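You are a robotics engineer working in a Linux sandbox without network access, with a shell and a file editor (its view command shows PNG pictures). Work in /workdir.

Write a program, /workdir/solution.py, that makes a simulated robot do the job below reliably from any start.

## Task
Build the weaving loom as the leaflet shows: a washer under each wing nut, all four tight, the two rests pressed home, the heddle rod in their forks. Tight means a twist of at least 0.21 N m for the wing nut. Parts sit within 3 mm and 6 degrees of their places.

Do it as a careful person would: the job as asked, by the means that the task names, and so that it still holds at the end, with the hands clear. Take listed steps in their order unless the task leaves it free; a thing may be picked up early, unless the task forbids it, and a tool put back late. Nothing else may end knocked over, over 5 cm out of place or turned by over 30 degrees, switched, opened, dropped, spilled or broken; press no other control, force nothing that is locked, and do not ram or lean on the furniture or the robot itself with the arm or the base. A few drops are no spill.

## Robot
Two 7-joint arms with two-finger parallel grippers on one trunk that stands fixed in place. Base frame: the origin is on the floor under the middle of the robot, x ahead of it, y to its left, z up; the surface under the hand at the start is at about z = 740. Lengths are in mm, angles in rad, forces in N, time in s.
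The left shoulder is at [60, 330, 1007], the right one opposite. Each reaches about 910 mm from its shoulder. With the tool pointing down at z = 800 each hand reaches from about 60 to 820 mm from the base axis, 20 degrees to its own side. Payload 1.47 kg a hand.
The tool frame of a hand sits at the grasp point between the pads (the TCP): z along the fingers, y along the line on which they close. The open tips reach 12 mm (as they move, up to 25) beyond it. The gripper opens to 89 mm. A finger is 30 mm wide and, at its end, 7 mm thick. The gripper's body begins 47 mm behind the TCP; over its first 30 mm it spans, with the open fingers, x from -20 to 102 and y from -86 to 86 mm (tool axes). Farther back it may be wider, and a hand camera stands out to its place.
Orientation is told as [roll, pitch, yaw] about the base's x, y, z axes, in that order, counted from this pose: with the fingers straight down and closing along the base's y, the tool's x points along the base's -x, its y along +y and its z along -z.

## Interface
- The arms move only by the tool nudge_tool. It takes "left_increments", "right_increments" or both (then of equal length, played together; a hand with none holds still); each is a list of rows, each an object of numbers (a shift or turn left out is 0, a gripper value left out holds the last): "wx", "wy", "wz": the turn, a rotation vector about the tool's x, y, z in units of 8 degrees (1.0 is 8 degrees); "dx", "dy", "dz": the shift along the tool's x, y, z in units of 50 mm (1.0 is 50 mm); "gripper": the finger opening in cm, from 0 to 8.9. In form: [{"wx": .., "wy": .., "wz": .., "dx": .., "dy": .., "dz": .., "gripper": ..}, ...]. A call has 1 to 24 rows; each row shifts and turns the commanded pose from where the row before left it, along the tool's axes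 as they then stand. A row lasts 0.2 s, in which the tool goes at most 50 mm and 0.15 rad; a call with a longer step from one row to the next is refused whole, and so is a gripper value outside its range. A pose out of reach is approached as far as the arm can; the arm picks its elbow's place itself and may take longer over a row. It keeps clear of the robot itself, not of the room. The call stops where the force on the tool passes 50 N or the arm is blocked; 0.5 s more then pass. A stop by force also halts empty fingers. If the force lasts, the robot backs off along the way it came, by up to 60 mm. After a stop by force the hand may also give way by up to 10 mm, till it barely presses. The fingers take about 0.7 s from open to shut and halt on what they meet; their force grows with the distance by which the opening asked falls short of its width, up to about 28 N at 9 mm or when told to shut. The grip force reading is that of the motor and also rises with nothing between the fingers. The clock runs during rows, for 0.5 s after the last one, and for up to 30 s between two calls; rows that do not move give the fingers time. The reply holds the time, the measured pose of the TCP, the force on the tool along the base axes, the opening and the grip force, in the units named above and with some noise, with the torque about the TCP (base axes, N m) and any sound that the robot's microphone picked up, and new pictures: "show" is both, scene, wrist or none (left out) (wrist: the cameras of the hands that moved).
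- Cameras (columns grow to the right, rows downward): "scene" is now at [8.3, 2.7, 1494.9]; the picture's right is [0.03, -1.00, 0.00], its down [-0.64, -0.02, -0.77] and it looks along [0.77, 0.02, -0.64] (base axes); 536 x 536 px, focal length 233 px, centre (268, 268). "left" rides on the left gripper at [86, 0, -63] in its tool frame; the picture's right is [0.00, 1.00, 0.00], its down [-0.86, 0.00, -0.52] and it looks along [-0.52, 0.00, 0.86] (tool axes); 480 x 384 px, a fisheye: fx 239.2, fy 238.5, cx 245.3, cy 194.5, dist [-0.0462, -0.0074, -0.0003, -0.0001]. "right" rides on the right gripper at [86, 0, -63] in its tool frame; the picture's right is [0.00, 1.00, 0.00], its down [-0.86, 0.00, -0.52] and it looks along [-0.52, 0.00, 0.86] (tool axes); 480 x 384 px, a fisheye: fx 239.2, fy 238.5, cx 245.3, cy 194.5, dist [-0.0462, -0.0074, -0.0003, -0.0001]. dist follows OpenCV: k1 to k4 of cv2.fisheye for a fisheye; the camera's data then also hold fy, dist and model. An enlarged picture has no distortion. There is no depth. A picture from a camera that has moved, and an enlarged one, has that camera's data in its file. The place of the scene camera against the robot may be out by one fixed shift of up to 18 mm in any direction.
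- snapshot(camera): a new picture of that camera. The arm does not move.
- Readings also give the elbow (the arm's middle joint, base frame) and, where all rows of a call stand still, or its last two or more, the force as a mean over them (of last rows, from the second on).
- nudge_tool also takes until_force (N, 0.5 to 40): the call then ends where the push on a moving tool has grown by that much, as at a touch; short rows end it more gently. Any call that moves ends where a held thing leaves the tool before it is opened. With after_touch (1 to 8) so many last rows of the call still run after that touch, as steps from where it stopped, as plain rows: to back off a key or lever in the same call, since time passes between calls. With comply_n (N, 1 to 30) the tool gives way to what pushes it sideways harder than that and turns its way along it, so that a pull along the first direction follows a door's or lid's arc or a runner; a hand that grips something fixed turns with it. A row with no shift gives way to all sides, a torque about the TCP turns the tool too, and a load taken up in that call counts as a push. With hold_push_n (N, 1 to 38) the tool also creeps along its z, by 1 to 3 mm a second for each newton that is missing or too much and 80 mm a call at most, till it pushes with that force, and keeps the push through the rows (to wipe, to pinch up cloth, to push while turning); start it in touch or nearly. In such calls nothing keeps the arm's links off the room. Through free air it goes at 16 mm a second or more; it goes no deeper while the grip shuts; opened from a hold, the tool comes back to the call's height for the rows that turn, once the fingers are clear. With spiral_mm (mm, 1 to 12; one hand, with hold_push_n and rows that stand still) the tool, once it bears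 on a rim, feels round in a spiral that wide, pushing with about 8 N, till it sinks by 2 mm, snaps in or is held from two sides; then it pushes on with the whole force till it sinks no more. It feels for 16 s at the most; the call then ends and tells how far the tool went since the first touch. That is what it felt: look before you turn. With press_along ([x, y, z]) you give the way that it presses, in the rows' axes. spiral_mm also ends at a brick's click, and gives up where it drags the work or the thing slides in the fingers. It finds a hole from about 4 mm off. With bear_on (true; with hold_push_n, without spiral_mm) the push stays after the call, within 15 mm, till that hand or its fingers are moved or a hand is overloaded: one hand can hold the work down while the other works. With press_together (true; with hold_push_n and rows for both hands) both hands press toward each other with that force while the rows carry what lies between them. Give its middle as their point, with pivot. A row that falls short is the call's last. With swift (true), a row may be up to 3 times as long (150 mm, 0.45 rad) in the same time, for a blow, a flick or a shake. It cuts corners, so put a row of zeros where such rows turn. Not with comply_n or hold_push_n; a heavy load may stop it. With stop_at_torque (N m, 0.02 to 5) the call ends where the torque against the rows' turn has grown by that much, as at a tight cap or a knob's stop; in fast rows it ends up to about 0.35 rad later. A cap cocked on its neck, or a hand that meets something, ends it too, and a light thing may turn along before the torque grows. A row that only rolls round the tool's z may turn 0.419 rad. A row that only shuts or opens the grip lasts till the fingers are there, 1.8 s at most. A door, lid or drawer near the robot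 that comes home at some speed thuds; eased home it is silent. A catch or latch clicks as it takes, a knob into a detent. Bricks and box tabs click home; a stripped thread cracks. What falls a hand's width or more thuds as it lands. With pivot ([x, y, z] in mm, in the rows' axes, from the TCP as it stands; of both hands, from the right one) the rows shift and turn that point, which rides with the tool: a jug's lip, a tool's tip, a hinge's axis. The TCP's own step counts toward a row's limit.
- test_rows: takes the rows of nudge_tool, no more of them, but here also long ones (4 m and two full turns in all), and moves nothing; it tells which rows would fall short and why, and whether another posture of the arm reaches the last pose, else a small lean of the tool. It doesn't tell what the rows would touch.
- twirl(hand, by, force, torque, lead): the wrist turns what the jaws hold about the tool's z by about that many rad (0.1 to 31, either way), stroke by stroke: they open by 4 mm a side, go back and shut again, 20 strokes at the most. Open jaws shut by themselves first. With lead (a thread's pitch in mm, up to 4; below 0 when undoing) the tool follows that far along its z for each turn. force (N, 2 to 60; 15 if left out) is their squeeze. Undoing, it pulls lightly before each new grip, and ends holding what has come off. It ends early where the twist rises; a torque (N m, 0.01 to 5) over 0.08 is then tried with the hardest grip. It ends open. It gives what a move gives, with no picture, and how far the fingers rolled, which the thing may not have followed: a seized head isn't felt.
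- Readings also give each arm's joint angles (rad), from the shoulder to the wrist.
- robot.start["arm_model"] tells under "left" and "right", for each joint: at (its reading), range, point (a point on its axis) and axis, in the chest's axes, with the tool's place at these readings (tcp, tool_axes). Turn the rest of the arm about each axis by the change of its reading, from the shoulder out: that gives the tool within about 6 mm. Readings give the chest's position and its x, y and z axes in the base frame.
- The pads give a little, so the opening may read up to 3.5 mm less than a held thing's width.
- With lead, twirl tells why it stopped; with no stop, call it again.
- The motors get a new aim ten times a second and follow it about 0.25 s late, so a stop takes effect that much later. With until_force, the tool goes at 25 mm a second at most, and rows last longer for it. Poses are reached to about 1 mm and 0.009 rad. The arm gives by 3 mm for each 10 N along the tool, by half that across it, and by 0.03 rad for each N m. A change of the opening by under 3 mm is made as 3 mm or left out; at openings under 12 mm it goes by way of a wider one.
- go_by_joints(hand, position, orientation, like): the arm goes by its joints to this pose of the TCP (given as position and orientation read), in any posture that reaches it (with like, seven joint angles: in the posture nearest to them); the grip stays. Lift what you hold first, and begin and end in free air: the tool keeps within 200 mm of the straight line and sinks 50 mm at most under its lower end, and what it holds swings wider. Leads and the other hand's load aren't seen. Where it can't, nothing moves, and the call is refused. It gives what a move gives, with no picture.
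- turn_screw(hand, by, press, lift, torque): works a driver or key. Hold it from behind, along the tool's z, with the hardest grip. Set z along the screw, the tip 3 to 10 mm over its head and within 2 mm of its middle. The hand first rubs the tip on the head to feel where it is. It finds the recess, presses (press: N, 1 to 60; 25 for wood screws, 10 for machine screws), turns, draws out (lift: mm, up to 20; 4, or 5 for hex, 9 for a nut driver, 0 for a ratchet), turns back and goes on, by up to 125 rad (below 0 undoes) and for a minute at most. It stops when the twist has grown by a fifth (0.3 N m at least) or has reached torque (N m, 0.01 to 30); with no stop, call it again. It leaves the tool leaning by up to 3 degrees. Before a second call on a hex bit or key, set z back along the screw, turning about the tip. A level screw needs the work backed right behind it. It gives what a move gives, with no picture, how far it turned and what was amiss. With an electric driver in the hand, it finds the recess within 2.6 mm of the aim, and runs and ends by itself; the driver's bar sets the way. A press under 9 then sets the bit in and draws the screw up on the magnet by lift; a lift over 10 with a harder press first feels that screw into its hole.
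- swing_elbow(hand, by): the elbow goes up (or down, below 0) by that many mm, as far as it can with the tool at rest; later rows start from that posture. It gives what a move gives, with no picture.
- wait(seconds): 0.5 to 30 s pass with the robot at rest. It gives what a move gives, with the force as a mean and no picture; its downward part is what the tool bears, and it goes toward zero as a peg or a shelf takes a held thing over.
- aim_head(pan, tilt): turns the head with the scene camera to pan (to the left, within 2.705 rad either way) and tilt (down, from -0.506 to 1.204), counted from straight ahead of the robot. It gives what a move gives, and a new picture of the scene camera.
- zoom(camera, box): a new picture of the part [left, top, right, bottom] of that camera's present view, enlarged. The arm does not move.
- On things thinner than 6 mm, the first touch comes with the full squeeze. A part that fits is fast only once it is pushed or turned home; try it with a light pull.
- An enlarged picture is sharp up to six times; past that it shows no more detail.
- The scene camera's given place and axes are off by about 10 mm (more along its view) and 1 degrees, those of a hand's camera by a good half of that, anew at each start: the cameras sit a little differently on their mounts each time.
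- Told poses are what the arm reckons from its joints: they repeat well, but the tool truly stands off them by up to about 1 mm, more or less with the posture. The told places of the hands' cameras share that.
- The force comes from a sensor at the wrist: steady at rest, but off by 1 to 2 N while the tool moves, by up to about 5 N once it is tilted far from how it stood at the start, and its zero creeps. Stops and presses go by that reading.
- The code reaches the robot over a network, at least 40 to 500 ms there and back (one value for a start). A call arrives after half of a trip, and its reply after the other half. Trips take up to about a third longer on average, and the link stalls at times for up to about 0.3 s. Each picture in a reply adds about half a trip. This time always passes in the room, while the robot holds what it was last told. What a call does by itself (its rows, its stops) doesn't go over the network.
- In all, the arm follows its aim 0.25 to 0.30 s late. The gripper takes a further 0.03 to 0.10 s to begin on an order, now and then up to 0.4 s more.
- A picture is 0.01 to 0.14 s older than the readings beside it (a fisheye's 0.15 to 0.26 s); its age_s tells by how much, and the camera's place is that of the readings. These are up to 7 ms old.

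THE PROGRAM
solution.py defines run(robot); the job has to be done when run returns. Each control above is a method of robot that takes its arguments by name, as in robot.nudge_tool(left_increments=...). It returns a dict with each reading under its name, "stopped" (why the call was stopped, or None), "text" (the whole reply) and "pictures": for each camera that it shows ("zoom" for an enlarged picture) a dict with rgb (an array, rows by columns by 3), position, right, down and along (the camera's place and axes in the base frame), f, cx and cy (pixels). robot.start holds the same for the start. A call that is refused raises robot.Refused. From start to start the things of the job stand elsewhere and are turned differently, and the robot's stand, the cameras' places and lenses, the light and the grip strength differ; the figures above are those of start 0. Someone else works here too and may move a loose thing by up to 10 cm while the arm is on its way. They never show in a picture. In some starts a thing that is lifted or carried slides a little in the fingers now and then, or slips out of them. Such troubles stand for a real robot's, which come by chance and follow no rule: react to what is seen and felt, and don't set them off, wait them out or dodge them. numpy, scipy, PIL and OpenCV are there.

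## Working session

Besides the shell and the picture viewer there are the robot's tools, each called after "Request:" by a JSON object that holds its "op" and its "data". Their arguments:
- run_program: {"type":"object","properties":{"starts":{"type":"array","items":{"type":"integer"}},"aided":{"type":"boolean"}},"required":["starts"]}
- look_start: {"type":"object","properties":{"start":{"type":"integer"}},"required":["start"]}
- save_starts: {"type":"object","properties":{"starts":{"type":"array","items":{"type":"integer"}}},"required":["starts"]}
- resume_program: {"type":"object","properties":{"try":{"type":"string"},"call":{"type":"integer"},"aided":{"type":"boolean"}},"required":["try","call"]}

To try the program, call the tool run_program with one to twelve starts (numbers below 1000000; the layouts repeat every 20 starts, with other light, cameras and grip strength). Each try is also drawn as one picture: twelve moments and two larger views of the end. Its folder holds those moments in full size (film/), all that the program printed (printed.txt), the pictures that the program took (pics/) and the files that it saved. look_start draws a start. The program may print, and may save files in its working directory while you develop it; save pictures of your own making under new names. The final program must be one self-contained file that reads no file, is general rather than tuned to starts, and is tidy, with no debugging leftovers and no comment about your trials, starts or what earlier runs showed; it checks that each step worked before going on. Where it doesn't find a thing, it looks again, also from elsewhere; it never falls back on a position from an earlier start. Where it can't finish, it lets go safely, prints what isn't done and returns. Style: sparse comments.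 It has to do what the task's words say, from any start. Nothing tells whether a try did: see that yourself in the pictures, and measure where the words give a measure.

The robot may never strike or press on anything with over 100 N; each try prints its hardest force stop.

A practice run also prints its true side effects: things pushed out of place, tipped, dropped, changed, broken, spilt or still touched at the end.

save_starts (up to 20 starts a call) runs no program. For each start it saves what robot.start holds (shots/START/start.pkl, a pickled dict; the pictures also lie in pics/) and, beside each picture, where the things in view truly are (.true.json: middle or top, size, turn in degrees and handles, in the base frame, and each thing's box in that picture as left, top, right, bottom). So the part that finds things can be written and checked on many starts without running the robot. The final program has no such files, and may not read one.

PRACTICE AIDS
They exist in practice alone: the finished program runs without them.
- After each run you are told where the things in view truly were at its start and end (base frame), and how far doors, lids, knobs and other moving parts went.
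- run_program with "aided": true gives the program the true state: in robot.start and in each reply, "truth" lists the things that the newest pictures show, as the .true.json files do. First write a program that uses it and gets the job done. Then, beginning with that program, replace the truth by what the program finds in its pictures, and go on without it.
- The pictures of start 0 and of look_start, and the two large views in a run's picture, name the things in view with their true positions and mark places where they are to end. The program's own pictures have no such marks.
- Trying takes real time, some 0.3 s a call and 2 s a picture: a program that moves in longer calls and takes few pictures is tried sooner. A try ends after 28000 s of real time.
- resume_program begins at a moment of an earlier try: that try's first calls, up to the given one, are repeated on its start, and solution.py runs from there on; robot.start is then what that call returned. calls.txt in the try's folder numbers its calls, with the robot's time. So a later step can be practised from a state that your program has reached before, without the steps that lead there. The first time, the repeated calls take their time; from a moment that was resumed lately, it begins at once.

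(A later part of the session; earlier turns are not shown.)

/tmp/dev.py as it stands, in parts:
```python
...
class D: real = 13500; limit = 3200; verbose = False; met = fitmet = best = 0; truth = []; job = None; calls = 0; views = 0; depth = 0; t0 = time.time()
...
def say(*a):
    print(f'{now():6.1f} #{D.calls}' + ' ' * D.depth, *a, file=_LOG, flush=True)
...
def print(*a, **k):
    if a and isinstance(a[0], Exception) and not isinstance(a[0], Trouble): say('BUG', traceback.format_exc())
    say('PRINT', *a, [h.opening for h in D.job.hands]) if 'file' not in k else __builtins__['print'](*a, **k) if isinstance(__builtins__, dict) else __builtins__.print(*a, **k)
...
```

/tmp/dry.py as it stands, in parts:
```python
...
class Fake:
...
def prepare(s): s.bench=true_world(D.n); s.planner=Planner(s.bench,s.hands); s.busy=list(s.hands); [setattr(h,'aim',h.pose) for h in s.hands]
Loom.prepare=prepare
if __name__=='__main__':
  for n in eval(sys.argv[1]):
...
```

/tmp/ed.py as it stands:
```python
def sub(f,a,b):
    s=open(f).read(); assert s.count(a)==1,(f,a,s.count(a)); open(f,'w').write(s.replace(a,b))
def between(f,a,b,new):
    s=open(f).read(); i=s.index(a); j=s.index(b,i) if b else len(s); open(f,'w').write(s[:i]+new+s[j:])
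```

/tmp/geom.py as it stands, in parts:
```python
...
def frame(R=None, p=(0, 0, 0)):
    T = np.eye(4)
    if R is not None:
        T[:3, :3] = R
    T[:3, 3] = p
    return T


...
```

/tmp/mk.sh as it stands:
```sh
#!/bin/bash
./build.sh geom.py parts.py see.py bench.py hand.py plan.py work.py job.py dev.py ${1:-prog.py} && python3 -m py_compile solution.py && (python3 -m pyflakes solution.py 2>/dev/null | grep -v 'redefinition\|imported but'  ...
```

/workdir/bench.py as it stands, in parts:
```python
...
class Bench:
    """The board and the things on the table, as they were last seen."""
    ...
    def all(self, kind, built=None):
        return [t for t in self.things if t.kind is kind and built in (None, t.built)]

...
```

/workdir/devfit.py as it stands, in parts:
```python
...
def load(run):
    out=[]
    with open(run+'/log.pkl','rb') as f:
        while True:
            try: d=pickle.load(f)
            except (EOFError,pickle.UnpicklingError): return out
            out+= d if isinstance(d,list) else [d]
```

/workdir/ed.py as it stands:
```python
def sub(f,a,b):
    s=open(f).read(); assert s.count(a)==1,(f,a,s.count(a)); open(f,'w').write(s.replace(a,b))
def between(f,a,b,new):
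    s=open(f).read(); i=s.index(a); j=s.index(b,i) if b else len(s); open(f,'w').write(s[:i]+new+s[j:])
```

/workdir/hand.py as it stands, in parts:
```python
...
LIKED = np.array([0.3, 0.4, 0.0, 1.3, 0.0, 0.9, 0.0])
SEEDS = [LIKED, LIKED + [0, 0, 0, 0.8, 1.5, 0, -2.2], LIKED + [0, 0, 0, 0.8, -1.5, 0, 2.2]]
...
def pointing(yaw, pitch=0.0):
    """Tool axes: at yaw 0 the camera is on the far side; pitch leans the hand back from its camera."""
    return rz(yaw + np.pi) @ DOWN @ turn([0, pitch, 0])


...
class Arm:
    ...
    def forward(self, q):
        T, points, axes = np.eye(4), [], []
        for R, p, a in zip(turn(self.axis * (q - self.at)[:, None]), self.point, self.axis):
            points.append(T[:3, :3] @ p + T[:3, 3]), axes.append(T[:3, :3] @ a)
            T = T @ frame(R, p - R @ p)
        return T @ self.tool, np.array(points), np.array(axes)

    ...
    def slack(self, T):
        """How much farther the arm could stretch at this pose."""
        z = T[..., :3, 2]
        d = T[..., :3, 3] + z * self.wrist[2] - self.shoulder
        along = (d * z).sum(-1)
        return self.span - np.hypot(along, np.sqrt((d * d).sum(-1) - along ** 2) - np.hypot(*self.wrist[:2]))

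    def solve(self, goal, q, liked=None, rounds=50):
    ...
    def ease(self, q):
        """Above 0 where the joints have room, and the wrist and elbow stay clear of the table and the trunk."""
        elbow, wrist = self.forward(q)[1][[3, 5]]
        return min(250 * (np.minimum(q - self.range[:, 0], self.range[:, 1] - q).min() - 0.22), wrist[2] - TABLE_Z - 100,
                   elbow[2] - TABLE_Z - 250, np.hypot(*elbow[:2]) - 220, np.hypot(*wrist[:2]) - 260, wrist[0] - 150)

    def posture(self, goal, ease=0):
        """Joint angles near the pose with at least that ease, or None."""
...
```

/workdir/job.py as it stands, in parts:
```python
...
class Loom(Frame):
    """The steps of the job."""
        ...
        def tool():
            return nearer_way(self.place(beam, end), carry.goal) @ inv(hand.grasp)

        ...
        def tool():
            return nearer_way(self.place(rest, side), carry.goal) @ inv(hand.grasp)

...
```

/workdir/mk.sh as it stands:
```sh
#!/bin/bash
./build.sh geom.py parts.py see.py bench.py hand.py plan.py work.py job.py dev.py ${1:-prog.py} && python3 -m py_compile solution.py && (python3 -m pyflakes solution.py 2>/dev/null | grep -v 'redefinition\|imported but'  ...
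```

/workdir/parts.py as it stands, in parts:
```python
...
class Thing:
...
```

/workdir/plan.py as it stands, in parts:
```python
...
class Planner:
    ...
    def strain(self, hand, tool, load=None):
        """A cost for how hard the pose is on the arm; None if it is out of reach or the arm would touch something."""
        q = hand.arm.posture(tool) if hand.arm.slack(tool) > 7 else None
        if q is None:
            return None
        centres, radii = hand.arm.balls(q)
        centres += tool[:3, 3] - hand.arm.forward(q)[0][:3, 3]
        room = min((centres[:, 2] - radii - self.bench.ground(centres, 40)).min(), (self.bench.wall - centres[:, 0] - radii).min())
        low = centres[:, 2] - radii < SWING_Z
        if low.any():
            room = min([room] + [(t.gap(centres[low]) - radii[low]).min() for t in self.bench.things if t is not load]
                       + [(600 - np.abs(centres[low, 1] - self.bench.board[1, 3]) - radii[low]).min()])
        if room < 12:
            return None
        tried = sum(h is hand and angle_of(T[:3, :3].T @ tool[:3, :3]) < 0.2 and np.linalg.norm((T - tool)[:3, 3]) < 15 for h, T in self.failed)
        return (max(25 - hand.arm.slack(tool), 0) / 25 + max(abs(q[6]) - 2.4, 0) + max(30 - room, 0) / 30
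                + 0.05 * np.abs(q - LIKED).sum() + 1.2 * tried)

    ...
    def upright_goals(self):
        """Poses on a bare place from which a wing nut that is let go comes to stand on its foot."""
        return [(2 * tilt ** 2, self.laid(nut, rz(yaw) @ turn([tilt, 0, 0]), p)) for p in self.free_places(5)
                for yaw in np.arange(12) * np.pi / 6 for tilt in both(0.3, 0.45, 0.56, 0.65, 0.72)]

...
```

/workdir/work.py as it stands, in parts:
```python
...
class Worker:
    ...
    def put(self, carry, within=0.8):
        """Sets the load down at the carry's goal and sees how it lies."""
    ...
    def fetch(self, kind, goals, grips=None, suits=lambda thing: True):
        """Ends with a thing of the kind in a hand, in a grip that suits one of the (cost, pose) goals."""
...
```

```bash
cd /workdir && cat > t_room.py <<'EOF'
import sys; sys.argv=['x']
exec(open('dry.py').read().split("if __name__=='__main__':")[0])
def load(run):
    f=open(run+'/log.pkl','rb'); out=[]
    while True:
        try: d=pickle.load(f)
        except Exception: return out
        if d['tag']=='view': out.append((d['time'],d['world']))
K={k.name:k for k in (rail,beam,rod,washer,nut,rest,holders)}
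for s,t in ((243,1590),(243,1741),(248,1729),(251,1352),(251,2635),(257,888),(247,1900)):
    w=[w for tt,w in load(f'runs/028_start{s}') if tt>=t][0]
    D.n=s%20; rb=Fake(s%20); j=Loom(rb); b=Bench.__new__(Bench); b.things=[Thing(K[k],T,bool(bu)) for k,T,bu in w]; b.holders=b.things[0]
    j.bench=b; j.planner=Planner(b,j.hands); [setattr(h,'aim',h.pose) for h in j.hands]
    for th in b.things:
        if th.kind is nut and th.T[2,2]>0.9: th.built=True
    say('=====',s,t)
    try:
        for _ in b.all(nut,built=False):
            c=j.fetch(nut,j.planner.upright_goals()); j.put(c); b.things.remove(c.thing)
    except Trouble as e: say('FAIL',e)
EOF
sleep 200; cat tmp/dry_a.txt; echo; time python3 t_room.py; grep -E '=====|FAIL|clasp|push|None|NEAR' tmp/dry/dev.log | sed -E 's/ +/ /g' | cut -c1-140
```

```text
 0.0 #0 ===== 243 1590
 21.6 #0 clasp <[ 768. -299. 754.] right c3.4 w32+5 p52/r0->p-28 [416. 14. 744.]>
 0.0 #0 ===== 243 1741
 21.5 #0 clasp <[ 753. -294. 746.] right c5.5 w32+5 p-0/r0->p66 [338. -84. 744.]>
 0.0 #0 ===== 248 1729
 13.5 #0 first_carry .. .. .. -> (None True) 5.7s
 20.4 #0 push <wing nut [ 512.7 -437.4 747.2] yaw 38.7 tilt 90.1> right [ 523.2 -414.7 774.5] [-0.71, -0.71, 0.0] 60
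 35.8 #0 pushed <wing nut [ 470.3 -479.8 747.2] yaw 38.7 tilt 90.1> [-42. -42.]
 48.5 #0 clasp <[ 465. -473. 745.] right c2.3 w32+9 p0/r0->p75 [327. 15. 745.]>
 0.0 #0 ===== 251 1352
 17.4 #0 first_carry .. .. .. -> (None True) 7.4s
 23.5 #0 clasp <[ 598. -383. 747.] right c1.1 w17+14 p0/r-4->p19 [408. 26. 747.]>
 55.8 #0 clasp <[414. 20. 747.] left c1.1 w32+9 p0/r0->p64 [336. -77. 743.]>
 80.0 #0 first_carry .. .. .. -> (None True) 1.8s
 92.8 #0 clasp <[ 641. -302. 754.] right c5.9 w17+6 p0/r-0->p-0 [420. 26. 747.]>
 126.2 #0 clasp <[414. 20. 746.] left c1.1 w32+9 p-0/r-0->p64 [336. -77. 743.]>
 0.0 #0 ===== 251 2635
 13.4 #0 first_carry .. .. .. -> (None True) 4.9s
 19.4 #0 clasp <[ 589. -394. 746.] right c1.9 w17+14 p-0/r0->p11 [415. 161. 747.]>
 51.4 #0 clasp <[415. 170. 747.] right c1.1 w32+9 p-0/r0->p64 [411. 268. 743.]>
 0.0 #0 ===== 257 888
 33.3 #0 clasp <[ 689. -233. 755.] right c2.6 w32+9 p-0/r-6->p62 [ 329. -133. 744.]>
 64.6 #0 first_carry .. .. .. -> (None True) 5.8s
 82.3 #0 FAIL there is no way to take a wing nut
 0.0 #0 ===== 247 1900
 19.2 #0 clasp <[ 664. -278. 747.] right c4.3 w32+9 p24/r-12->p-26 [407. 16. 744.]>
real	3m40.187s
user	3m39.357s
sys	0m0.528s
```

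```bash
cd /workdir; cat tmp/dry_a.txt; echo; cat > t_near.py <<'EOF'
import sys; sys.argv=['x']
exec(open('dry.py').read().split("if __name__=='__main__':")[0].replace("tmp/dry","tmp/dry2"))
D.n=17; rb=Fake(17); j=Loom(rb); j.prepare()
for x in (230,260,290,320):
  for y in (-200,-70,0,70,200):
    print(x,y,[ ''.join('x' if h.arm.posture(frame(pointing(a),[x,y,775])) is not None else 'o' if h.arm.posture(frame(pointing(a),[x,y,775]),-40) is not None else '.' for a in np.arange(8)*np.pi/4) for h in j.hands],end='  ',file=sys.stdout)
  print(file=sys.stdout)
print(j.hands[0].arm.range.round(2).tolist(),file=sys.stdout)
for h in j.hands:
  for seed in SEEDS:
    q=h.arm.solve(frame(pointing(0),[288,69,775]),seed,LIKED)
    if q is not None: print(q.round(2),h.arm.forward(q)[1][[3,5]].round().tolist(),h.arm.ease(q),file=sys.stdout)
EOF
python3 t_near.py
```

```text
left: 
0: t 1271 cpu 52 jumps 105 clasp:22 PRINT:1left: 
3: t 1212 cpu 47 jumps 88 clasp:21 PRINT:1left: 
7: t 1286 cpu 40 jumps 99 clasp:22 pushed:1 PRINT:1left: 
8: t 1173 cpu 34 jumps 81 clasp:20 PRINT:1left: 
11: t 1211 cpu 59 jumps 89 clasp:21 PRINT:1
230 -200 ['oooxxooo', '.......o']  230 -70 ['.oooo...', 'oooooooo']  230 0 ['..o.....', '......o.']  230 70 ['oooooooo', '....oooo']  230 200 ['.o......', 'ooooxxoo']  
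260 -200 ['oooxxxxo', 'ooooooxo']  260 -70 ['oxxxoooo', 'ooooo.oo']  260 0 ['oooooooo', 'oooooooo']  260 70 ['ooo.oooo', 'oooooxxx']  260 200 ['ooxooooo', 'ooxxxxoo']  
290 -200 ['oo.xxxxx', 'oooxooxo']  290 -70 ['oxxxxxxo', 'xxxxx.xx']  290 0 ['oxxxxxxo', 'ooxxxxxx']  290 70 ['xxx.xxxx', 'ooxxxxxx']  290 200 ['ooxooxoo', 'oxxxxx.o']  
320 -200 ['oo.xxxxx', 'xxxxxxxx']  320 -70 ['xxxxxxxx', 'xxxxx.xx']  320 0 ['xxxxxxxx', 'xxxxxxxx']  320 70 ['xxx.xxxx', 'xxxxxxxx']  320 200 ['xxxxxxxx', 'oxxxxx.o']  
[[-3.05, 3.05], [-2.02, 2.06], [-3.05, 3.05], [-0.05, 3.16], [-3.05, 3.05], [-1.66, 3.11], [-3.05, 3.05]]
[ 0.58  0.01  0.27  2.69 -0.01  0.44  0.86] [[98.0, 289.0, 1300.0], [238.0, 126.0, 1022.0]] 9.874151642653601
[ 0.58  0.01  0.27  2.69 -0.01  0.44  0.86] [[98.0, 289.0, 1300.0], [238.0, 126.0, 1022.0]] 9.874713996244793
[ 0.58  0.01  0.27  2.69 -0.01  0.44  0.86] [[98.0, 289.0, 1300.0], [238.0, 126.0, 1022.0]] 9.874129191749887
[ 0.91  0.3   0.14  2.28 -0.08  0.56  1.11] [[139.0, -218.0, 1271.0], [254.0, 1.0, 1022.0]] -5.738933274162605
[ 0.91  0.3   0.14  2.28 -0.08  0.56  1.11] [[139.0, -217.0, 1271.0], [254.0, 1.0, 1022.0]] -5.811752701562455
[ 0.91  0.3   0.14  2.28 -0.08  0.56  1.11] [[139.0, -218.0, 1271.0], [254.0, 1.0, 1022.0]] -5.737825886494164
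```

```bash
cd /workdir && python3 - <<'EOF'
from ed import *
sub('plan.py', """        q = hand.arm.posture(tool) if hand.arm.slack(tool) > 7 else None
        if q is None:
""", """        cramped = tool[0, 3] < 315 and tool[2, 2] < -0.85
        q = hand.arm.posture(tool, -40 * cramped) if hand.arm.slack(tool) > 7 else None
        if q is None:
""")
sub('plan.py', "+ 0.05 * np.abs(q - LIKED).sum() + 1.2 * tried)", "+ 0.05 * np.abs(q - LIKED).sum() + 1.2 * tried + cramped)")
EOF
./mk.sh; sed -i 's/for s,t in .*/for s,t in eval(ARG):/; s/^import sys; sys.argv=.*/import sys; ARG=sys.argv[1]/' t_room.py; python3 t_room.py "[(257,888)]";  grep -E '=====|FAIL|clasp|push|None|NEAR|study|!' tmp/dry/dev.log | sed -E 's/ +/ /g' | cut -c1-140;  grep -A16 'stock board' runs/028_start257/dev.log | grep 'nut' | sed -E 's/ +/ /g' | tail -4
```

```text
 0.0 #0 ===== 257 888
 0.0 #0 study <wing nut [288.8 62.5 749.5] yaw -8.2 tilt 119.0>
 15.3 #0 study <wing nut [ 691.7 -224.7 756.2] yaw 157.5 tilt 98.6>
 33.3 #0 clasp <[ 689. -233. 755.] right c2.6 w32+9 p-0/r-6->p62 [ 329. -133. 744.]>
 64.6 #0 first_carry .. .. .. -> (None True) 7.4s
 64.6 #0 study <rest [ 638.6 -398.5 750.2] yaw -26.7 tilt 76.8>
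 76.7 #0 study <rest [ 560. -349.1 757. ] yaw 143.2 tilt 89.8>
 82.3 #0 FAIL there is no way to take a wing nut
1342.4 #936 <wing nut [ 736. -299.8 759.1] yaw 36.9 tilt 118.0> False
1342.4 #936 <wing nut [287.7 61.2 749. ] yaw -10.8 tilt 116.3> False
1342.4 #936 <wing nut [ 690. -225.1 756.2] yaw 157.2 tilt 95.3> False
1353.9 #938 PRINT Not done: screw on wing nut 2, screw on wing nut 3, screw on wing nut 4, set in rest 1, set in rest 2, lay the heddle rod in the forks [88.7, 88.7]
```

```bash
cd /workdir && ls && wc -l geom.py parts.py see.py bench.py hand.py plan.py work.py job.py dev.py prog.py && cat mk.sh build.sh && cat dev.py
```

```text
__pycache__
bak_r1
base.py
bench.py
build.sh
cal1.py
cal2.py
cal3.py
cal4.py
cal5.py
dev.py
devfit.py
devview.py
dry.py
ed.py
ev
fing.py
fit_nut.py
fit_rest.py
geom.py
hand.py
job.py
kin.py
lf
lg
mk.sh
mont.py
old
old26
parts.py
pics
plan.py
prog.py
prog_r.py
prog_w.py
prog_x.py
runs
see.py
shots
showlog.py
solution.py
start0
t_arm.py
t_aud.py
t_aud2.py
t_board.py
t_board2.py
t_cal.py
t_clasp.py
t_col.py
t_d.py
t_det.py
t_gauge.py
t_held.py
t_loc.py
t_mos.py
t_near.py
t_nut.py
t_pin.py
t_plan.py
t_prof.py
t_ref.py
t_refit.py
t_reg.py
t_rest.sh
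t_roll.py
t_room.py
t_route.py
t_shear.py
t_show.py
t_sight.py
t_st.py
tmp
work.py
   333 geom.py
   120 parts.py
   139 see.py
   242 bench.py
   344 hand.py
   299 plan.py
   341 work.py
   610 job.py
   174 dev.py
    26 prog.py
  2628 total
#!/bin/bash
./build.sh geom.py parts.py see.py bench.py hand.py plan.py work.py job.py dev.py ${1:-prog.py} && python3 -m py_compile solution.py && (python3 -m pyflakes solution.py 2>/dev/null | grep -v 'redefinition\|imported but' | head)
#!/bin/bash
# usage: build.sh files...  -> solution.py
cat "$@" | grep -v '^from \(geom\|work\|bench\|parts\|hand\|see\|job\|plan\) import' > solution.py
import pickle, os, time, traceback, functools, sys, io
np.set_printoptions(precision=2, suppress=True, linewidth=200)
_LOG = open('dev.log', 'w')
_PKL = open('log.pkl', 'wb')
class D: real = 13500; limit = 3200; verbose = False; met = fitmet = best = 0; truth = []; job = None; calls = 0; views = 0; depth = 0; t0 = time.time()
def now(): return D.job.state['time_s'] if D.job else 0
def say(*a):
    print(f'{now():6.1f} #{D.calls}' + ' ' * D.depth, *a, file=_LOG, flush=True)
import re as _re
START = int(_re.search(r'start(\d+)', os.getcwd()).group(1)) if _re.search(r'start(\d+)', os.getcwd()) else -1
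def six(T):
    return np.r_[T[:3,3], Rot.from_matrix(T[:3,:3]).as_rotvec()*100]
def pose_text(T):
    return f'{T[:3,3].round(1)} yaw {np.degrees(np.arctan2(T[1,0],T[0,0])):.1f} tilt {np.degrees(np.arccos(np.clip(T[2,2],-1,1))):.1f}'
def brief(a):
    if isinstance(a, Thing): return f'<{a.kind.name} {pose_text(a.T)}>'
    if isinstance(a, (Hand, Kind)): return a.name
    if isinstance(a, Carry):
        e = a.goal @ inv(a.grasp); lean = lambda T: np.degrees(np.arcsin(T[2,0])).round()
        return f'<{a.thing.middle.round()} {a.hand.name} c{a.cost:.1f} w{a.grip.width:.0f}+{a.opening-a.grip.width:.0f} p{lean(a.tool):.0f}/r{np.degrees(np.arcsin(a.tool[2,1])):.0f}->p{lean(e):.0f} {a.goal[:3,3].round()}>'
    if isinstance(a, np.ndarray): return str(a[:3,3].round(1)) if a.shape == (4,4) else str(a.round(2).tolist()) if a.size < 10 else '..'
    if isinstance(a, tuple): return '(' + ' '.join(map(brief, a)) + ')'
    if isinstance(a, (list, View, dict)): return '..'
    if isinstance(a, float): return f'{a:.2f}'
    return str(a) if not hasattr(a, '__dict__') else ''
def rep(h, tag=''):
    say(tag, h.pose[:3,3], 'aim', (h.aim-h.pose)[:3,3].round(1), 'w', h.opening, 'F', h.reading('wrist_force'), 'M', h.reading('ft_torque')[2], 'J7', h.joints[6])
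def trace(cls, name, after=None, quiet=False):
    f = getattr(cls, name)
    @functools.wraps(f)
    def g(self, *a, **k):
        if not quiet: say(name, *map(brief, a)); D.depth += 1
        t = time.process_time()
        try: r = f(self, *a, **k)
        finally: D.depth -= not quiet
        if after: after(self, r, *a, **k)
        elif quiet: say(name, *map(brief, a), '->', brief(r), f'{time.process_time()-t:.1f}s')
        return r
    setattr(cls, name, g)
def world():
    return [(t.kind.name, t.T.copy(), t.built and (t.slot, t.offset, t.fast)) for t in D.job.bench.things] if D.job and D.job.bench else []
def _zoomed(h, v, *a):
    v.id = D.views; D.views += 1
    pickle.dump(dict(tag='view', id=v.id, hand=h.name, jpg=cv2.imencode('.png', v.rgb)[1], T=v.T, told=v.told, f=v.f, c=v.c, k=v.k, cast=v.cast, tool=v.tool, opening=h.opening, time=now(), world=world()), _PKL); _PKL.flush()
def keep_world(tag):
    pickle.dump(dict(tag='world', why=tag, id=D.views, world=world(), fix={h.name:(h.fix,h.cast,h.mount) for h in D.job.hands}), _PKL); _PKL.flush()
trace(Hand, 'zoom', _zoomed, True)
def _called(h, r, control, **k):
    extra = [l for l in h.state['text'].split('\n') if not _re.match(r'(time_s|left_|right_|chest|head pan|\w+ joints allow|stopped in)', l) and l.strip() and not _re.search(r'stops so far|^hardest', l)]
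    if r or extra: say('  !', control, r, '|', ' '.join(extra)[:260], 'q', h.joints.round(1).tolist() if 'lean' in str(r) or 'block' in str(r) else '')
    if 'hold_push_n' in k and (r or 'stop_at_torque' not in k) or D.verbose: rep(h, '   ' + ' '.join(f'{a}={b}' for a, b in k.items() if 'incr' not in a))
trace(Hand, 'call', _called, True)
trace(Loom, 'caught', lambda s, r, h: say('caught', r, h.felt, h.in_air), True)
trace(Loom, 'grip_anew', lambda s, r, h, p: say('regrip', r, (h.pose[:3,3]-p).round(1), h.opening) if r or D.verbose or np.abs(h.pose[:3,3]-p).max() > 1.2 else None, True)
_wring0 = Hand.wring
def _wring(h, push, rolls):
    notes, p = [], h.pose
    def told():
        for r in rolls:
            notes.append(f'{h.borne.round(2).tolist()} +{r:.2f}'); yield r
        notes.append(str(h.borne.round(2).tolist()))
    try: return _wring0(h, push, told())
    finally: say('wring', h.name[0], p[:3,3].round(), *notes, 'end', h.borne[:3].round(1), (h.pose-p)[:3,3].round(1))
Hand.wring = _wring
_locate0 = Loom.locate
def _locate(s, views):
    before = s.layout()
    try: _locate0(s, views)
    finally: say('locate', f'v{D.views-len(views)}', ((s.layout() - before) * [1, 1, 57.3, 1]).round(1))
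Loom.locate = _locate
for n in ('slide_rail','loosen_nuts','survey','study','clasp','put','put_aside','put_back','push','make_room','edge_out'):
    if hasattr(Loom, n): trace(Loom, n)
trace(Planner, 'first_carry', None, True)
trace(Loom, 'audit', lambda s, r: say('audit', [brief(t) for t in r], 'built', len(s.built()), (apply(inv(s.site), s.stud_tops()) - CORNERS)[2:, :2].round(1).tolist() if s.mounted(rail, 0) and s.mounted(rail, 1) else ''), True)
trace(Loom, 'lower', lambda s, r, h, g, *a, **k: say('lower', f'{r:.2f}', 'miss', (h.pose-g)[:2,3], 'F', h.reading('wrist_force'), 'w', h.opening), True)
trace(Hand, 'grip', lambda h, r, o: say('grip', round(o,1), h.opening) if h.opening > o + 1.5 or o < 9 and h.opening < 5 else None, True)
def _fit(b, r, views, thing, *a, **k): D.met = r[1]; D.best = max(D.best, r[1])
trace(Bench, 'fit', _fit, True)
def _best(b, r, *a, **k): D.met = r[1]
trace(Bench, 'best_pose', _best, True); trace(Bench, 'held_pose', _best, True)
def wrap_measure(name):
    f = getattr(Loom, name)
    def g(self, hand, *a):
        thing = a[0] if a else hand.load
        before = thing.T.copy() if a else hand.grasp.copy(); v = D.views
        try: return f(self, hand, *a)
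        finally:
            new = thing.T if a else hand.grasp
            say(name, f'v{v}', hand.name[0], brief(thing) if a else f'w {hand.opening} ' + pose_text(new), 'd', six(inv(before) @ new).round(1), f'met {D.met:.2f}'); keep_world(name)
    setattr(Loom, name, g)
wrap_measure('inspect'); wrap_measure('regard')
def _studied(s, r, thing):
    keep_world('study'); say('  ', f'v{D.views-2}', f'met {D.met:.2f}', *[brief(t) for t in s.bench.all(thing.kind) if np.linalg.norm(t.middle - thing.middle) < 2 * thing.kind.radius])
trace(Loom, 'study', _studied, True)
def _refit(self, views, point, *a):
    before = self.site
    try: return _refit0(self, views, point, *a)
    finally: say('refit', f'v{D.views-len(views)}', (apply(self.site @ inv(before), point) - point).round(1), f'{np.degrees(yaw_of(self.site @ inv(before))):.1f} met {D.fitmet:.2f}'); keep_world('refit')
_refit0 = Loom.refit; Loom.refit = _refit
def print(*a, **k):
    if a and isinstance(a[0], Exception) and not isinstance(a[0], Trouble): say('BUG', traceback.format_exc())
    say('PRINT', *a, [h.opening for h in D.job.hands]) if 'file' not in k else __builtins__['print'](*a, **k) if isinstance(__builtins__, dict) else __builtins__.print(*a, **k)
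def _stock(s, r, views):
    keep_world('stock'); say('stock', 'board', six(s.bench.board), *[six(h.fix) for h in s.hands])
    for t in s.bench.things[1:]:
        if t.kind is not washer or len(s.bench.all(washer)) < 4: say('   ', brief(t), t.built)
trace(Loom, 'take_stock', _stock, True)
def _gauged(s, r, views, kind, slot):
    if r is None and not s.mounted(kind, slot) and D.best < 0.35: return
    say('gauge', f'v{views[0].id}', kind.name, slot, f'met {D.best:.2f}', None if r is None else (r - s.place(kind, slot))[:3, 3].round(1)); keep_world('gauge')
_gauge0 = Loom.gauge
def _gauge(s, *a):
    D.best = 0; r = _gauge0(s, *a); _gauged(s, r, *a); return r
Loom.gauge = _gauge
def _step(name):
    f = getattr(Loom, name)
    def g(s, *a):
        if D.depth_step == 0: say('STEP', name, *map(brief, a), f'r{time.time()-D.t0:.0f}')
        D.depth_step += 1
        try: r = f(s, *a)
        finally: D.depth_step -= 1
        if D.depth_step == 0:
            save(D.calls)
            if name in ('start_nut', 'screw_on', 'press_rest', 'put_rest', 'put_rod') and D.truth: truth(s.busy[0], 'nut|rail|beam|rest|rod', 300)
        return r
    setattr(Loom, name, g)
D.depth_step = 0
for n in ('begin','lay_rail','check','square','lay_beam','put_washer','start_nut','screw_on','put_rest','press_rest','put_rod'): _step(n)
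_fitf = fit
def fit(*a, **k):
    r = _fitf(*a, **k); D.fitmet = r[1]; return r
class Counting:
    def __init__(self, robot): self.__dict__['robot'] = robot
    def __getattr__(self, n):
        a = getattr(self.robot, n)
        if n in ('start', 'Refused'): return a
        def g(**k):
            D.calls += 1
            if now() > D.limit or time.time() - D.t0 > D.real: raise RuntimeError('dev time limit')
            r = a(**k)
            if r.get('truth'): D.truth = r['truth']
            return r
        return g
def truth(h, word, within=150):
    ts = D.truth if isinstance(D.truth, list) else D.truth.get('things', [])
    say('   TRUTH', *[f"{t['name'].split()[-1]} {t['centre']} y{t['yaw']} t{t['tilt']};" for t in ts if _re.search(word, t['name']) and np.linalg.norm(h.pose[:2, 3] - t['centre'][:2]) < (25 if 'nut' in t['name'] else within)])
def save(tag):
    j = D.job; path = os.path.abspath(f'state_{tag}.pkl')
    pickle.dump(dict(calls=D.calls, things=[(t.kind.name, t.T, t.built, t.studied, t.slot, t.offset, t.fast) for t in j.bench.things], snug=[t.snug for t in j.bench.things],
        hands=[dict(mount=h.mount, fix=h.fix, cast=h.cast, aim=h.aim, grasp=h.grasp, load=j.bench.things.index(h.load) if h.load else None, lens=h.lens.__dict__) for h in j.hands],
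        busy=[h.name for h in j.busy], state={k: v for k, v in j.state.items() if k != 'pictures'}, extra={k: v for k, v in j.__dict__.items() if k not in ('robot','state','hands','busy','bench','planner','carry') and not callable(v)}), open(path, 'wb'))
def restore(robot, path):
    d = pickle.load(open(path, 'rb')); j = Loom.__new__(Loom); j.__dict__.update(d['extra']); j.robot = robot; j.carry = None
    j.state = d['state']; j.state.update({k: v for k, v in robot.start.items() if k != 'pictures'})
    kinds = {k.name: k for k in (rail, beam, rod, washer, nut, rest, holders)}
    j.bench = Bench.__new__(Bench); j.bench.things = []
    for k, T, b, s, slot, offset, fast in d['things']:
        t = Thing(kinds[k], T, b); t.offset, t.fast = offset, fast; t.studied = s; t.slot = slot; j.bench.things.append(t)
    for t, s in zip(j.bench.things, d.get('snug', ())): t.snug = s
    j.bench.holders = j.bench.things[0]; j.hands = []
    for name, hd in zip(('left', 'right'), d['hands']):
        h = Hand.__new__(Hand); h.robot, h.state, h.name, h.side = robot, j.state, name, 1 if name == 'left' else -1
        h.arm = Arm(j.state['arm_model'][name], j.state['chest position']); h.__dict__.update(hd); h.rested = False; h.in_air, h.snaps = h.felt, 0; h.lens = View.__new__(View); h.lens.__dict__.update(hd['lens'])
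        h.load = None if hd['load'] is None else j.bench.things[hd['load']]; j.hands.append(h)
    j.busy = [h for h in j.hands if h.name in d['busy']]; j.planner = Planner(j.bench, j.hands); D.calls = d['calls']; D.job = j
    return j
_run0 = run
_init0 = Loom.__init__
def _init(s, robot): _init0(s, robot); D.job = s
Loom.__init__ = _init
def run(robot):
    try: main(Counting(robot))
    except Exception: say(traceback.format_exc()); sys.stdout.write('CRASH ' + traceback.format_exc().strip().split(chr(10))[-1][:150])
    say('END real', round(time.time() - D.t0), 'cpu', round(time.process_time()))
```

```bash
cd /workdir && cat plan.py
```

```text
from hand import *
from collections import Counter, namedtuple
from itertools import islice, product

PAD_HALF, PAD_INSET, INSIDE_EDGE = 14.5, 1.4, 3.0
Carry = namedtuple('Carry', 'cost thing hand grip tool opening grasp goal release')


def both(*values):
    return (0.0,) + tuple(s * v for v in values for s in (1, -1))


def either_way(T):
    return [(0.0, T), (0.0, T @ HALF)]


def frames(R, places):
    T = np.tile(frame(R), (len(places), 1, 1))
    T[:, :3, 3] = places
    return T


def distance(boxes, P):
    """The least distance, along an axis, of these points from these boxes."""
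    return min([np.maximum(b[:, 0] - P, P - b[:, 1]).max(1).min() for b in boxes]) if len(P) else np.inf


class Grip:
    """A way to hold a kind: the pads close along axis on an anchor, which lies one of these margins inside them."""

    def __init__(self, axis, width, anchors, margins, pitches=(0.0,), rolls=(0.0,), floor=1.5, cost=0.0, slack=14, aside=None):
        self.axis, self.width, self.floor, self.slack = axis, width, floor, slack
        self.anchors = np.array(anchors, float)
        self.turns = [(turn([0, p, 0]), turn([r, 0, 0]), cost + 1.6 * abs(p) + 8 * abs(r)) for p, r in product(pitches, rolls)]
        seats = np.array([(x, m) for m in margins for x in aside or both(7.0, PAD_HALF - m)])
        self.seats = np.c_[seats[:, 0], np.zeros(len(seats)), tip_depth(width) - PAD_INSET - seats[:, 1]]
        self.seat_costs = 2 * (1 - seats[:, 1] / margins[0]) ** 2 + 0.6 * (seats[:, 0] / 12) ** 4
        tips = np.vstack([p[p[:, 2] > 0] for p in finger_parts(width)[:2]])
        tips = tips[np.abs(tips[:, 1]) > width / 2 + 3]
        body = np.vstack([box(*b) for b in hand_boxes(width + slack)[:4]])
        self.lows = np.vstack([tips, body])
        self.heights = np.r_[np.full(len(tips), floor), np.full(len(body), 5.0)]

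    def poses(self, T):
        """Costs, tool poses, and those poses square to the thing, as it sits once the pads have closed."""
        anchors = apply(T, self.anchors)[:, None]
        costs = (np.linalg.norm(self.anchors - self.anchors[0], axis=1)[:, None] / 40 + self.seat_costs).ravel()
        for sign, (pitch, roll, cost) in product((1, -1), self.turns):
            y = sign * T[:3, :3] @ self.axis
            z = unit(y[2] * y - UP)
            square = np.stack([np.cross(y, z), y, z], 1) @ pitch
            if abs(y[2]) < 0.7 and abs((square @ roll)[2, 1]) < 0.6:
                yield (costs + cost,) + tuple(frames(R, (anchors - self.seats @ R.T).reshape(-1, 3)) for R in (square @ roll, square))


def bar_grip(width, height, margins):
    return Grip(Y, width, [(x, 0, height) for x in both(25, 50, 70)], margins, both(0.15, 0.3, 0.45), both(0.1, 0.2, 0.3))


LEANS = both(0.15, 0.3, 0.45, 0.6, 0.75, 0.9, 1.05, 1.17)
NUT_WINGS = Grip(Y, 2.5, [(0, 0, 14.5)], [3.8])
NUT_ENDS = Grip(UP, nut.size[2], [nut.middle], [5, 3.5, 2.5], both(0.2), both(0.15, 0.3, 0.45), floor=0.3)
OVER_EDGE = Grip(Y, 16, [(0, 0, 0.8)], [3.0], aside=(21.6, -21.6), slack=16)
GRIPS = {
    rail: [bar_grip(32, 10, [5.5, 3, 1])],
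    beam: [bar_grip(30, 8, [4.5, 2, 0.5])],
    rod: [bar_grip(22, 0, [6.5, 4.5, 3])],
    washer: [Grip(Y, 18.06, [(0, 0, 0.8)], [3.0, 2.3], both(0.12, 0.25, 0.38, 0.5)), OVER_EDGE],
    nut: [Grip(X, 31.8, [(0, 0, NUT_TIP)], [4, 3, 2.5, 2.1, 1.7], LEANS, both(0.1, 0.2), floor=-0.2, slack=9)],
    rest: [Grip(X, 40, [(0, 0, z) for z in (24, 16, 31)], [7, 5, 4, 3], LEANS, both(0.15), floor=0.8),
           Grip(Y, 16, [(0, 0, 17)], [7, 4], LEANS, cost=0.3),
           Grip(UP, 50, [(0, 0, 13)], [5, 3], both(0.2), cost=3.0)],
}
LYING = {nut: turn([np.radians(116), 0, 0]), rest: turn([np.pi / 2, 0, 0])}


class Planner:
    def __init__(self, bench, hands):
        self.bench, self.hands = bench, hands
        self.failed = []

    def clear_of_room(self, grip, tools):
        clear = (tools[:, 2, 2] < -0.22) & ((tools[:, 2, :3] @ grip.lows.T - grip.heights).min(1) + tools[:, 2, 3] >= TABLE_Z)
        P = grip.lows @ tools[clear, :3, :3].transpose(0, 2, 1) + tools[clear, None, :3, 3]
        clear[clear] = ((P[..., 2] - self.bench.ground(P, 1.5) >= grip.heights) & (P[..., 0] < self.bench.wall)).all(1)
        return clear

    def crowding(self, grip, tool, own, others):
        """A cost for how little room the hand has there, and the opening that suits it; None if it has no room."""
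        back = inv(tool)
        own, others = apply(back, own), apply(back, others)
        others = others[(np.abs(others - [35, 0, -50]) < [80, 90, 110]).all(1)]
        for slack, cost in ((grip.slack, 0.0), (8, 0.3), (5.5, 1.0)):
            boxes = hand_boxes(grip.width + slack)
            fingers = boxes[[5, 6, 8, 9]]
            fingers[0, 1, 0], fingers[2, 1, 1] = grip.width / 2, -grip.width / 2
            fingers[[0, 2], 2, 1] = tip_depth(grip.width)
            near = min(distance(fingers, others), distance(boxes[[0, 1, 2, 3, 4, 7, 10]], np.vstack([own, others])) - 3)
            if near > (3.0 if slack > 6 else 0.8):
                return cost + 0.3 * max(3 - near, 0), grip.width + slack
        return None

    def strain(self, hand, tool, load=None):
        """A cost for how hard the pose is on the arm; None if it is out of reach or the arm would touch something."""
        cramped = tool[0, 3] < 315 and tool[2, 2] < -0.85
        q = hand.arm.posture(tool, -40 * cramped) if hand.arm.slack(tool) > 7 else None
        if q is None:
            return None
        centres, radii = hand.arm.balls(q)
        centres += tool[:3, 3] - hand.arm.forward(q)[0][:3, 3]
        room = min((centres[:, 2] - radii - self.bench.ground(centres, 40)).min(), (self.bench.wall - centres[:, 0] - radii).min())
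        low = centres[:, 2] - radii < SWING_Z
        if low.any():
            room = min([room] + [(t.gap(centres[low]) - radii[low]).min() for t in self.bench.things if t is not load]
                       + [(600 - np.abs(centres[low, 1] - self.bench.board[1, 3]) - radii[low]).min()])
        if room < 12:
            return None
        tried = sum(h is hand and angle_of(T[:3, :3].T @ tool[:3, :3]) < 0.2 and np.linalg.norm((T - tool)[:3, 3]) < 15 for h, T in self.failed)
        return (max(25 - hand.arm.slack(tool), 0) / 25 + max(abs(q[6]) - 2.4, 0) + max(30 - room, 0) / 30
                + 0.05 * np.abs(q - LIKED).sum() + 1.2 * tried + cramped)

    def surroundings(self, thing, place):
        rim = apply(self.bench.board, RIM) if self.bench.ground(place) < BOARD_Z else np.zeros((1, 3))
        return np.vstack([t.points for t in self.bench.near(place, 260, [thing])] + [rim])

    def carries(self, thing, T, goals, grips, hands=None, limit=np.inf):
        """The cheapest way to take the thing at T and bring it to one of the (cost, pose) goals with one grip."""
        picks = []
        for grip in grips if goals else ():
            for costs, tools, squares in grip.poses(T):
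                picks += [(costs[k], grip, tools[k], squares[k]) for k in np.flatnonzero(self.clear_of_room(grip, tools))]
        points = thing.kind.points[::3]
        others = self.surroundings(thing, T[:3, 3])
        goal_costs, poses = np.array([g[0] for g in goals]), np.array([g[1] for g in goals])
        around, best = {}, None
        for cost, grip, tool, square in sorted(picks, key=lambda p: p[0]):
            if cost + goal_costs.min() >= limit - 0.5:
                break
            ends = poses @ inv(T) @ square
            end_costs = goal_costs + 0.5 * np.arccos(np.clip(-ends[:, 2, 2], -1, 1))
            ks = np.flatnonzero(self.clear_of_room(grip, ends) & (cost + end_costs < limit))
            room = self.crowding(grip, tool, apply(T, points), others) if len(ks) else None
            for hand in (hands or self.hands) if room else ():
                near = ks[hand.arm.slack(ends[ks]) > 7]
                strain = self.strain(hand, tool) if len(near) else None
                if strain is None:
                    continue
                there = inv(hand.aim) @ tool
                so_far = cost + room[0] + strain + 0.5 * (angle_of(there[:3, :3]) > 0.3 or np.linalg.norm(there[:3, 3]) > 120)
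                for k in near[np.argsort(end_costs[near])]:
                    if so_far + end_costs[k] >= limit - 0.2:
                        break
                    strain = self.strain(hand, ends[k], thing)
                    if strain is not None and so_far + end_costs[k] + strain < limit:
                        if k not in around:
                            around[k] = self.surroundings(thing, poses[k][:3, 3])
                        release = self.crowding(grip, ends[k], apply(poses[k], points), around[k])
                        total = so_far + end_costs[k] + strain + release[0] if release else np.inf
                        if total < limit:
                            best, limit = Carry(total, thing, hand, grip, tool, room[1], inv(square) @ T, poses[k], release[1]), total
        return best

    def laid(self, kind, R, place):
        """The pose with these axes that has the middle over the place and the lowest point on the ground."""
        T = frame(R, np.r_[place[:2], 0] - R @ kind.middle)
        return lifted(T, self.bench.ground(place) - apply(T, kind.shape.V)[:, 2].min())

    def free_places(self, count, thing=None):
        """Bare places on the table before the board, the handiest first."""
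        long = thing is not None and thing.kind.radius > 60
        places = apply(self.bench.board, grid([-235, -275, -315, -355], np.arange(-400, 401, 50.0), 0).reshape(-1, 3))
        reach = np.linspace(-1, 1, 15)[:, None] * Y * (thing.kind.radius if long else 30)
        others = [t for t in self.bench.things if t is not thing or not long]
        handy = [440, thing.middle[1] if long else 0]
        free = []
        for p in sorted(places, key=lambda p: np.linalg.norm(p[:2] - handy)):
            if (len(free) < count and p[0] > 310 and all(np.linalg.norm(p - other) > 70 for other in free)
                    and min(t.gap(p + reach).min() for t in others) > (45 if long else 60)):
                free.append(p)
        return free

    def resting_poses(self, thing, count):
        """Poses on bare places in which the thing lies steadily."""
        if thing.kind is washer:
            places = [apply(self.bench.board, [x, STRIP_Y, 8]) for x in np.arange(-120, 61, 30.0)]
            return [frame(self.bench.board[:3, :3], p) for p in places
                    if np.linalg.norm(thing.middle - p) > 20 and all(t.gap(p)[0] > 18 for t in self.bench.all(washer) if t is not thing)]
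        if thing.kind in LYING:
            turns = [rz(a) @ LYING[thing.kind] for a in np.arange(8) * np.pi / 4]
        else:
            turns = [rz(np.pi / 2)]
        return [self.laid(thing.kind, R, p) for p in self.free_places(count, thing) for R in turns]

    def resting_goals(self, thing):
        return [goal for T in self.resting_poses(thing, 3) for goal in either_way(T)]

    def level_goals(self):
        """Poses on a bare place in which a wing nut lies on its side."""
        return [(0.0, self.laid(nut, rz(yaw) @ turn([s * np.pi / 2, 0, 0]), p)) for p in self.free_places(2)
                for yaw in np.arange(8) * np.pi / 4 for s in (1, -1)]

    def upright_goals(self):
        """Poses on a bare place from which a wing nut that is let go comes to stand on its foot."""
        return [(2 * tilt ** 2, self.laid(nut, rz(yaw) @ turn([tilt, 0, 0]), p)) for p in self.free_places(5)
                for yaw in np.arange(12) * np.pi / 6 for tilt in both(0.3, 0.45, 0.56, 0.65, 0.72)]

    def cheapest(self, things, goals_of, grips, limit=np.inf):
        best = None
        for thing in things:
            best = self.carries(thing, thing.T, goals_of(thing), grips, limit=best.cost if best else limit) or best
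        return best

    def first_carry(self, things, goals, grips):
        """A carry of one of the things to a goal, else to a place from which one is possible; and whether it is the former."""
        def stops(thing):
            found = []
            for T in self.resting_poses(thing, 3):
                onward = self.carries(thing, T, goals, grips, limit=7) if len(found) < 12 else None
                found += [(onward.cost + 1.5, T @ way) for way in (np.eye(4), HALF)] if onward else []
            return found

        direct = self.cheapest(things, lambda thing: goals, grips, 9)
        if direct and direct.cost < 5.5:
            return direct, True
        stop = self.cheapest(things, stops, GRIPS[things[0].kind], direct.cost if direct else 14)
        return (stop, False) if stop else (direct, True)

    def has_room(self, thing, T):
        """Whether the hand could come straight down around the thing at T."""
        grip, own, others = GRIPS[thing.kind][0], apply(T, thing.kind.points[::3]), self.surroundings(thing, T[:3, 3])
        return any(self.crowding(grip, tool, own, others) for _, tools, _ in islice(grip.poses(T), 1)
                   for tool in tools[self.clear_of_room(grip, tools)])

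    def slides(self, thing):
        """Cost, direction and length of the slides that would bring the thing into the open."""
        points, others = thing.points[::3], self.bench.near(thing.middle, 110, [thing])
        on_table = self.bench.ground(thing.middle) < BOARD_Z

        def outside(P):
            return (np.abs(apply(inv(self.bench.board), P)[:, :2]) - [180, 440]).max(1)

        def gap(P):
            return min([t.gap(P).min() for t in others] + [outside(P).min() if on_table else 25, 25])

        for yaw, length in product(np.arange(16) * np.pi / 8, (20, 40, 60)):
            d = rz(yaw) @ X
            gaps, after = [gap(points + s * d) for s in np.linspace(0, length, 7)], points + length * d
            settled = outside(after).min() > 20 or not on_table and outside(after).max() < -5
            if min(gaps) > min(gaps[0], 1) - 1.5 and after[:, 0].max() < self.bench.wall - 40 and settled:
                ends = (self.laid(thing.kind, rz(a) @ thing.T[:3, :3], thing.middle + length * d) for a in both(0.5))
                yield length / (80 if on_table else 40) + d[0] * length / 60 - gaps[-1] / 10 - 1.5 * sum(self.has_room(thing, T) for T in ends), d, length

    def slides_to_edge(self, thing):
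        """The same for a washer that lies flat, toward where it overhangs the edge of what it lies on."""
        others = [t for t in self.bench.things if t is not thing]
        under = next((t for t in others if t.gap(thing.middle - 2.5 * UP)[0] < 0), self.bench.holders)

        def solid(P):
            return (self.bench.ground(P) > P[:, 2]) | np.any([t.gap(P) < 0 for t in others], 0)

        def free(start, d, first, last, half):
            lane = grid(np.arange(first, last, 4.0), np.linspace(-half, half, 9), 2).reshape(-1, 3)
            return not solid(start + lane @ heading(d).T).any()

        ways = [under.T[:3, :3] @ rz(k * np.pi / 4) @ X for k in range(8)]
        for e, first in [(X, 0)] + list(product(ways, (25, 60, 110, 180))):
            start = thing.middle + first * e
            for d in ways[::2] if free(thing.middle, e, 8, first + 12 * (first > 0), 8) else ():
                edge = solid(start - 2.5 * UP + np.arange(0, 380, 0.25)[:, None] * d).argmin() / 4
                slack = max(hand.arm.slack(frame(pointing(0), start + (edge + 22) * d + 50 * UP)) for hand in self.hands)
                if edge and slack > 10 and free(start, d, 8, edge, 8) and free(start, d, edge - 5, edge + 40, 30):
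                    length = edge - INSIDE_EDGE if edge < 30 else min(edge - 15, 150)
                    yield ((first + edge) / 100 + 1, e, first) if first else (edge / 100, d, length)

    def push(self, things):
        """The best stroke by which the shut fingers push a thing: its cost, thing, hand, first touch, direction and length."""
        flat, boxes, sole, best = things[0].kind is washer, hand_boxes(0), box((-16, 16), (-7, 7), (0,)), None
        slides = [(*slide, thing) for thing in things for slide in (self.slides_to_edge if flat else self.slides)(thing)]
        for (cost, d, length, thing), quarter, aside in product(sorted(slides, key=lambda s: s[0]), range(flat, 4, 1 + flat), both(5, 10)):
            cost += abs(aside) / (20, 10)[quarter % 2 == 0] + 0.3 * (quarter % 2 == 0)
            if best and cost > best[0] - 0.3:
                continue
            R, points = pointing(np.arctan2(d[1], d[0]) + quarter * np.pi / 2), thing.points[::1 if flat else 3]
            line = thing.middle + aside * np.cross(UP, d) + np.arange(-70, length + 1, 2.0)[:, None] * d
            floor = max(self.bench.ground((line[15:, None] + sole @ R.T).reshape(-1, 3), 2).max(), flat * points[:, 2].min())
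            tools = frames(R, line * [1, 1, 0] + (floor + (0 if flat else 0.8) + tip_depth(0)) * UP)
            gaps = np.array([distance(boxes, apply(inv(T), points)) for T in tools[:36]])
            k = (gaps < 0).argmax()
            if k < 3:
                continue
            others, touch = self.surroundings(thing, thing.middle + length / 2 * d), shifted(tools[k - 1], gaps[k - 1] * d)
            stroke = [shifted(touch, s * d) for s in np.linspace(-5, length, int(length / 8) + 2)]
            if min(distance(boxes, apply(inv(T), others[others[:, 2] > floor + 0.5])) for T in stroke) < 2:
                continue
            for hand in self.hands:
                strains = [self.strain(hand, T) for T in (stroke[0], stroke[-1])]
                if None not in strains and (best is None or cost + max(strains) < best[0]):
                    best = cost + max(strains), thing, hand, touch, d, length
        return best
```

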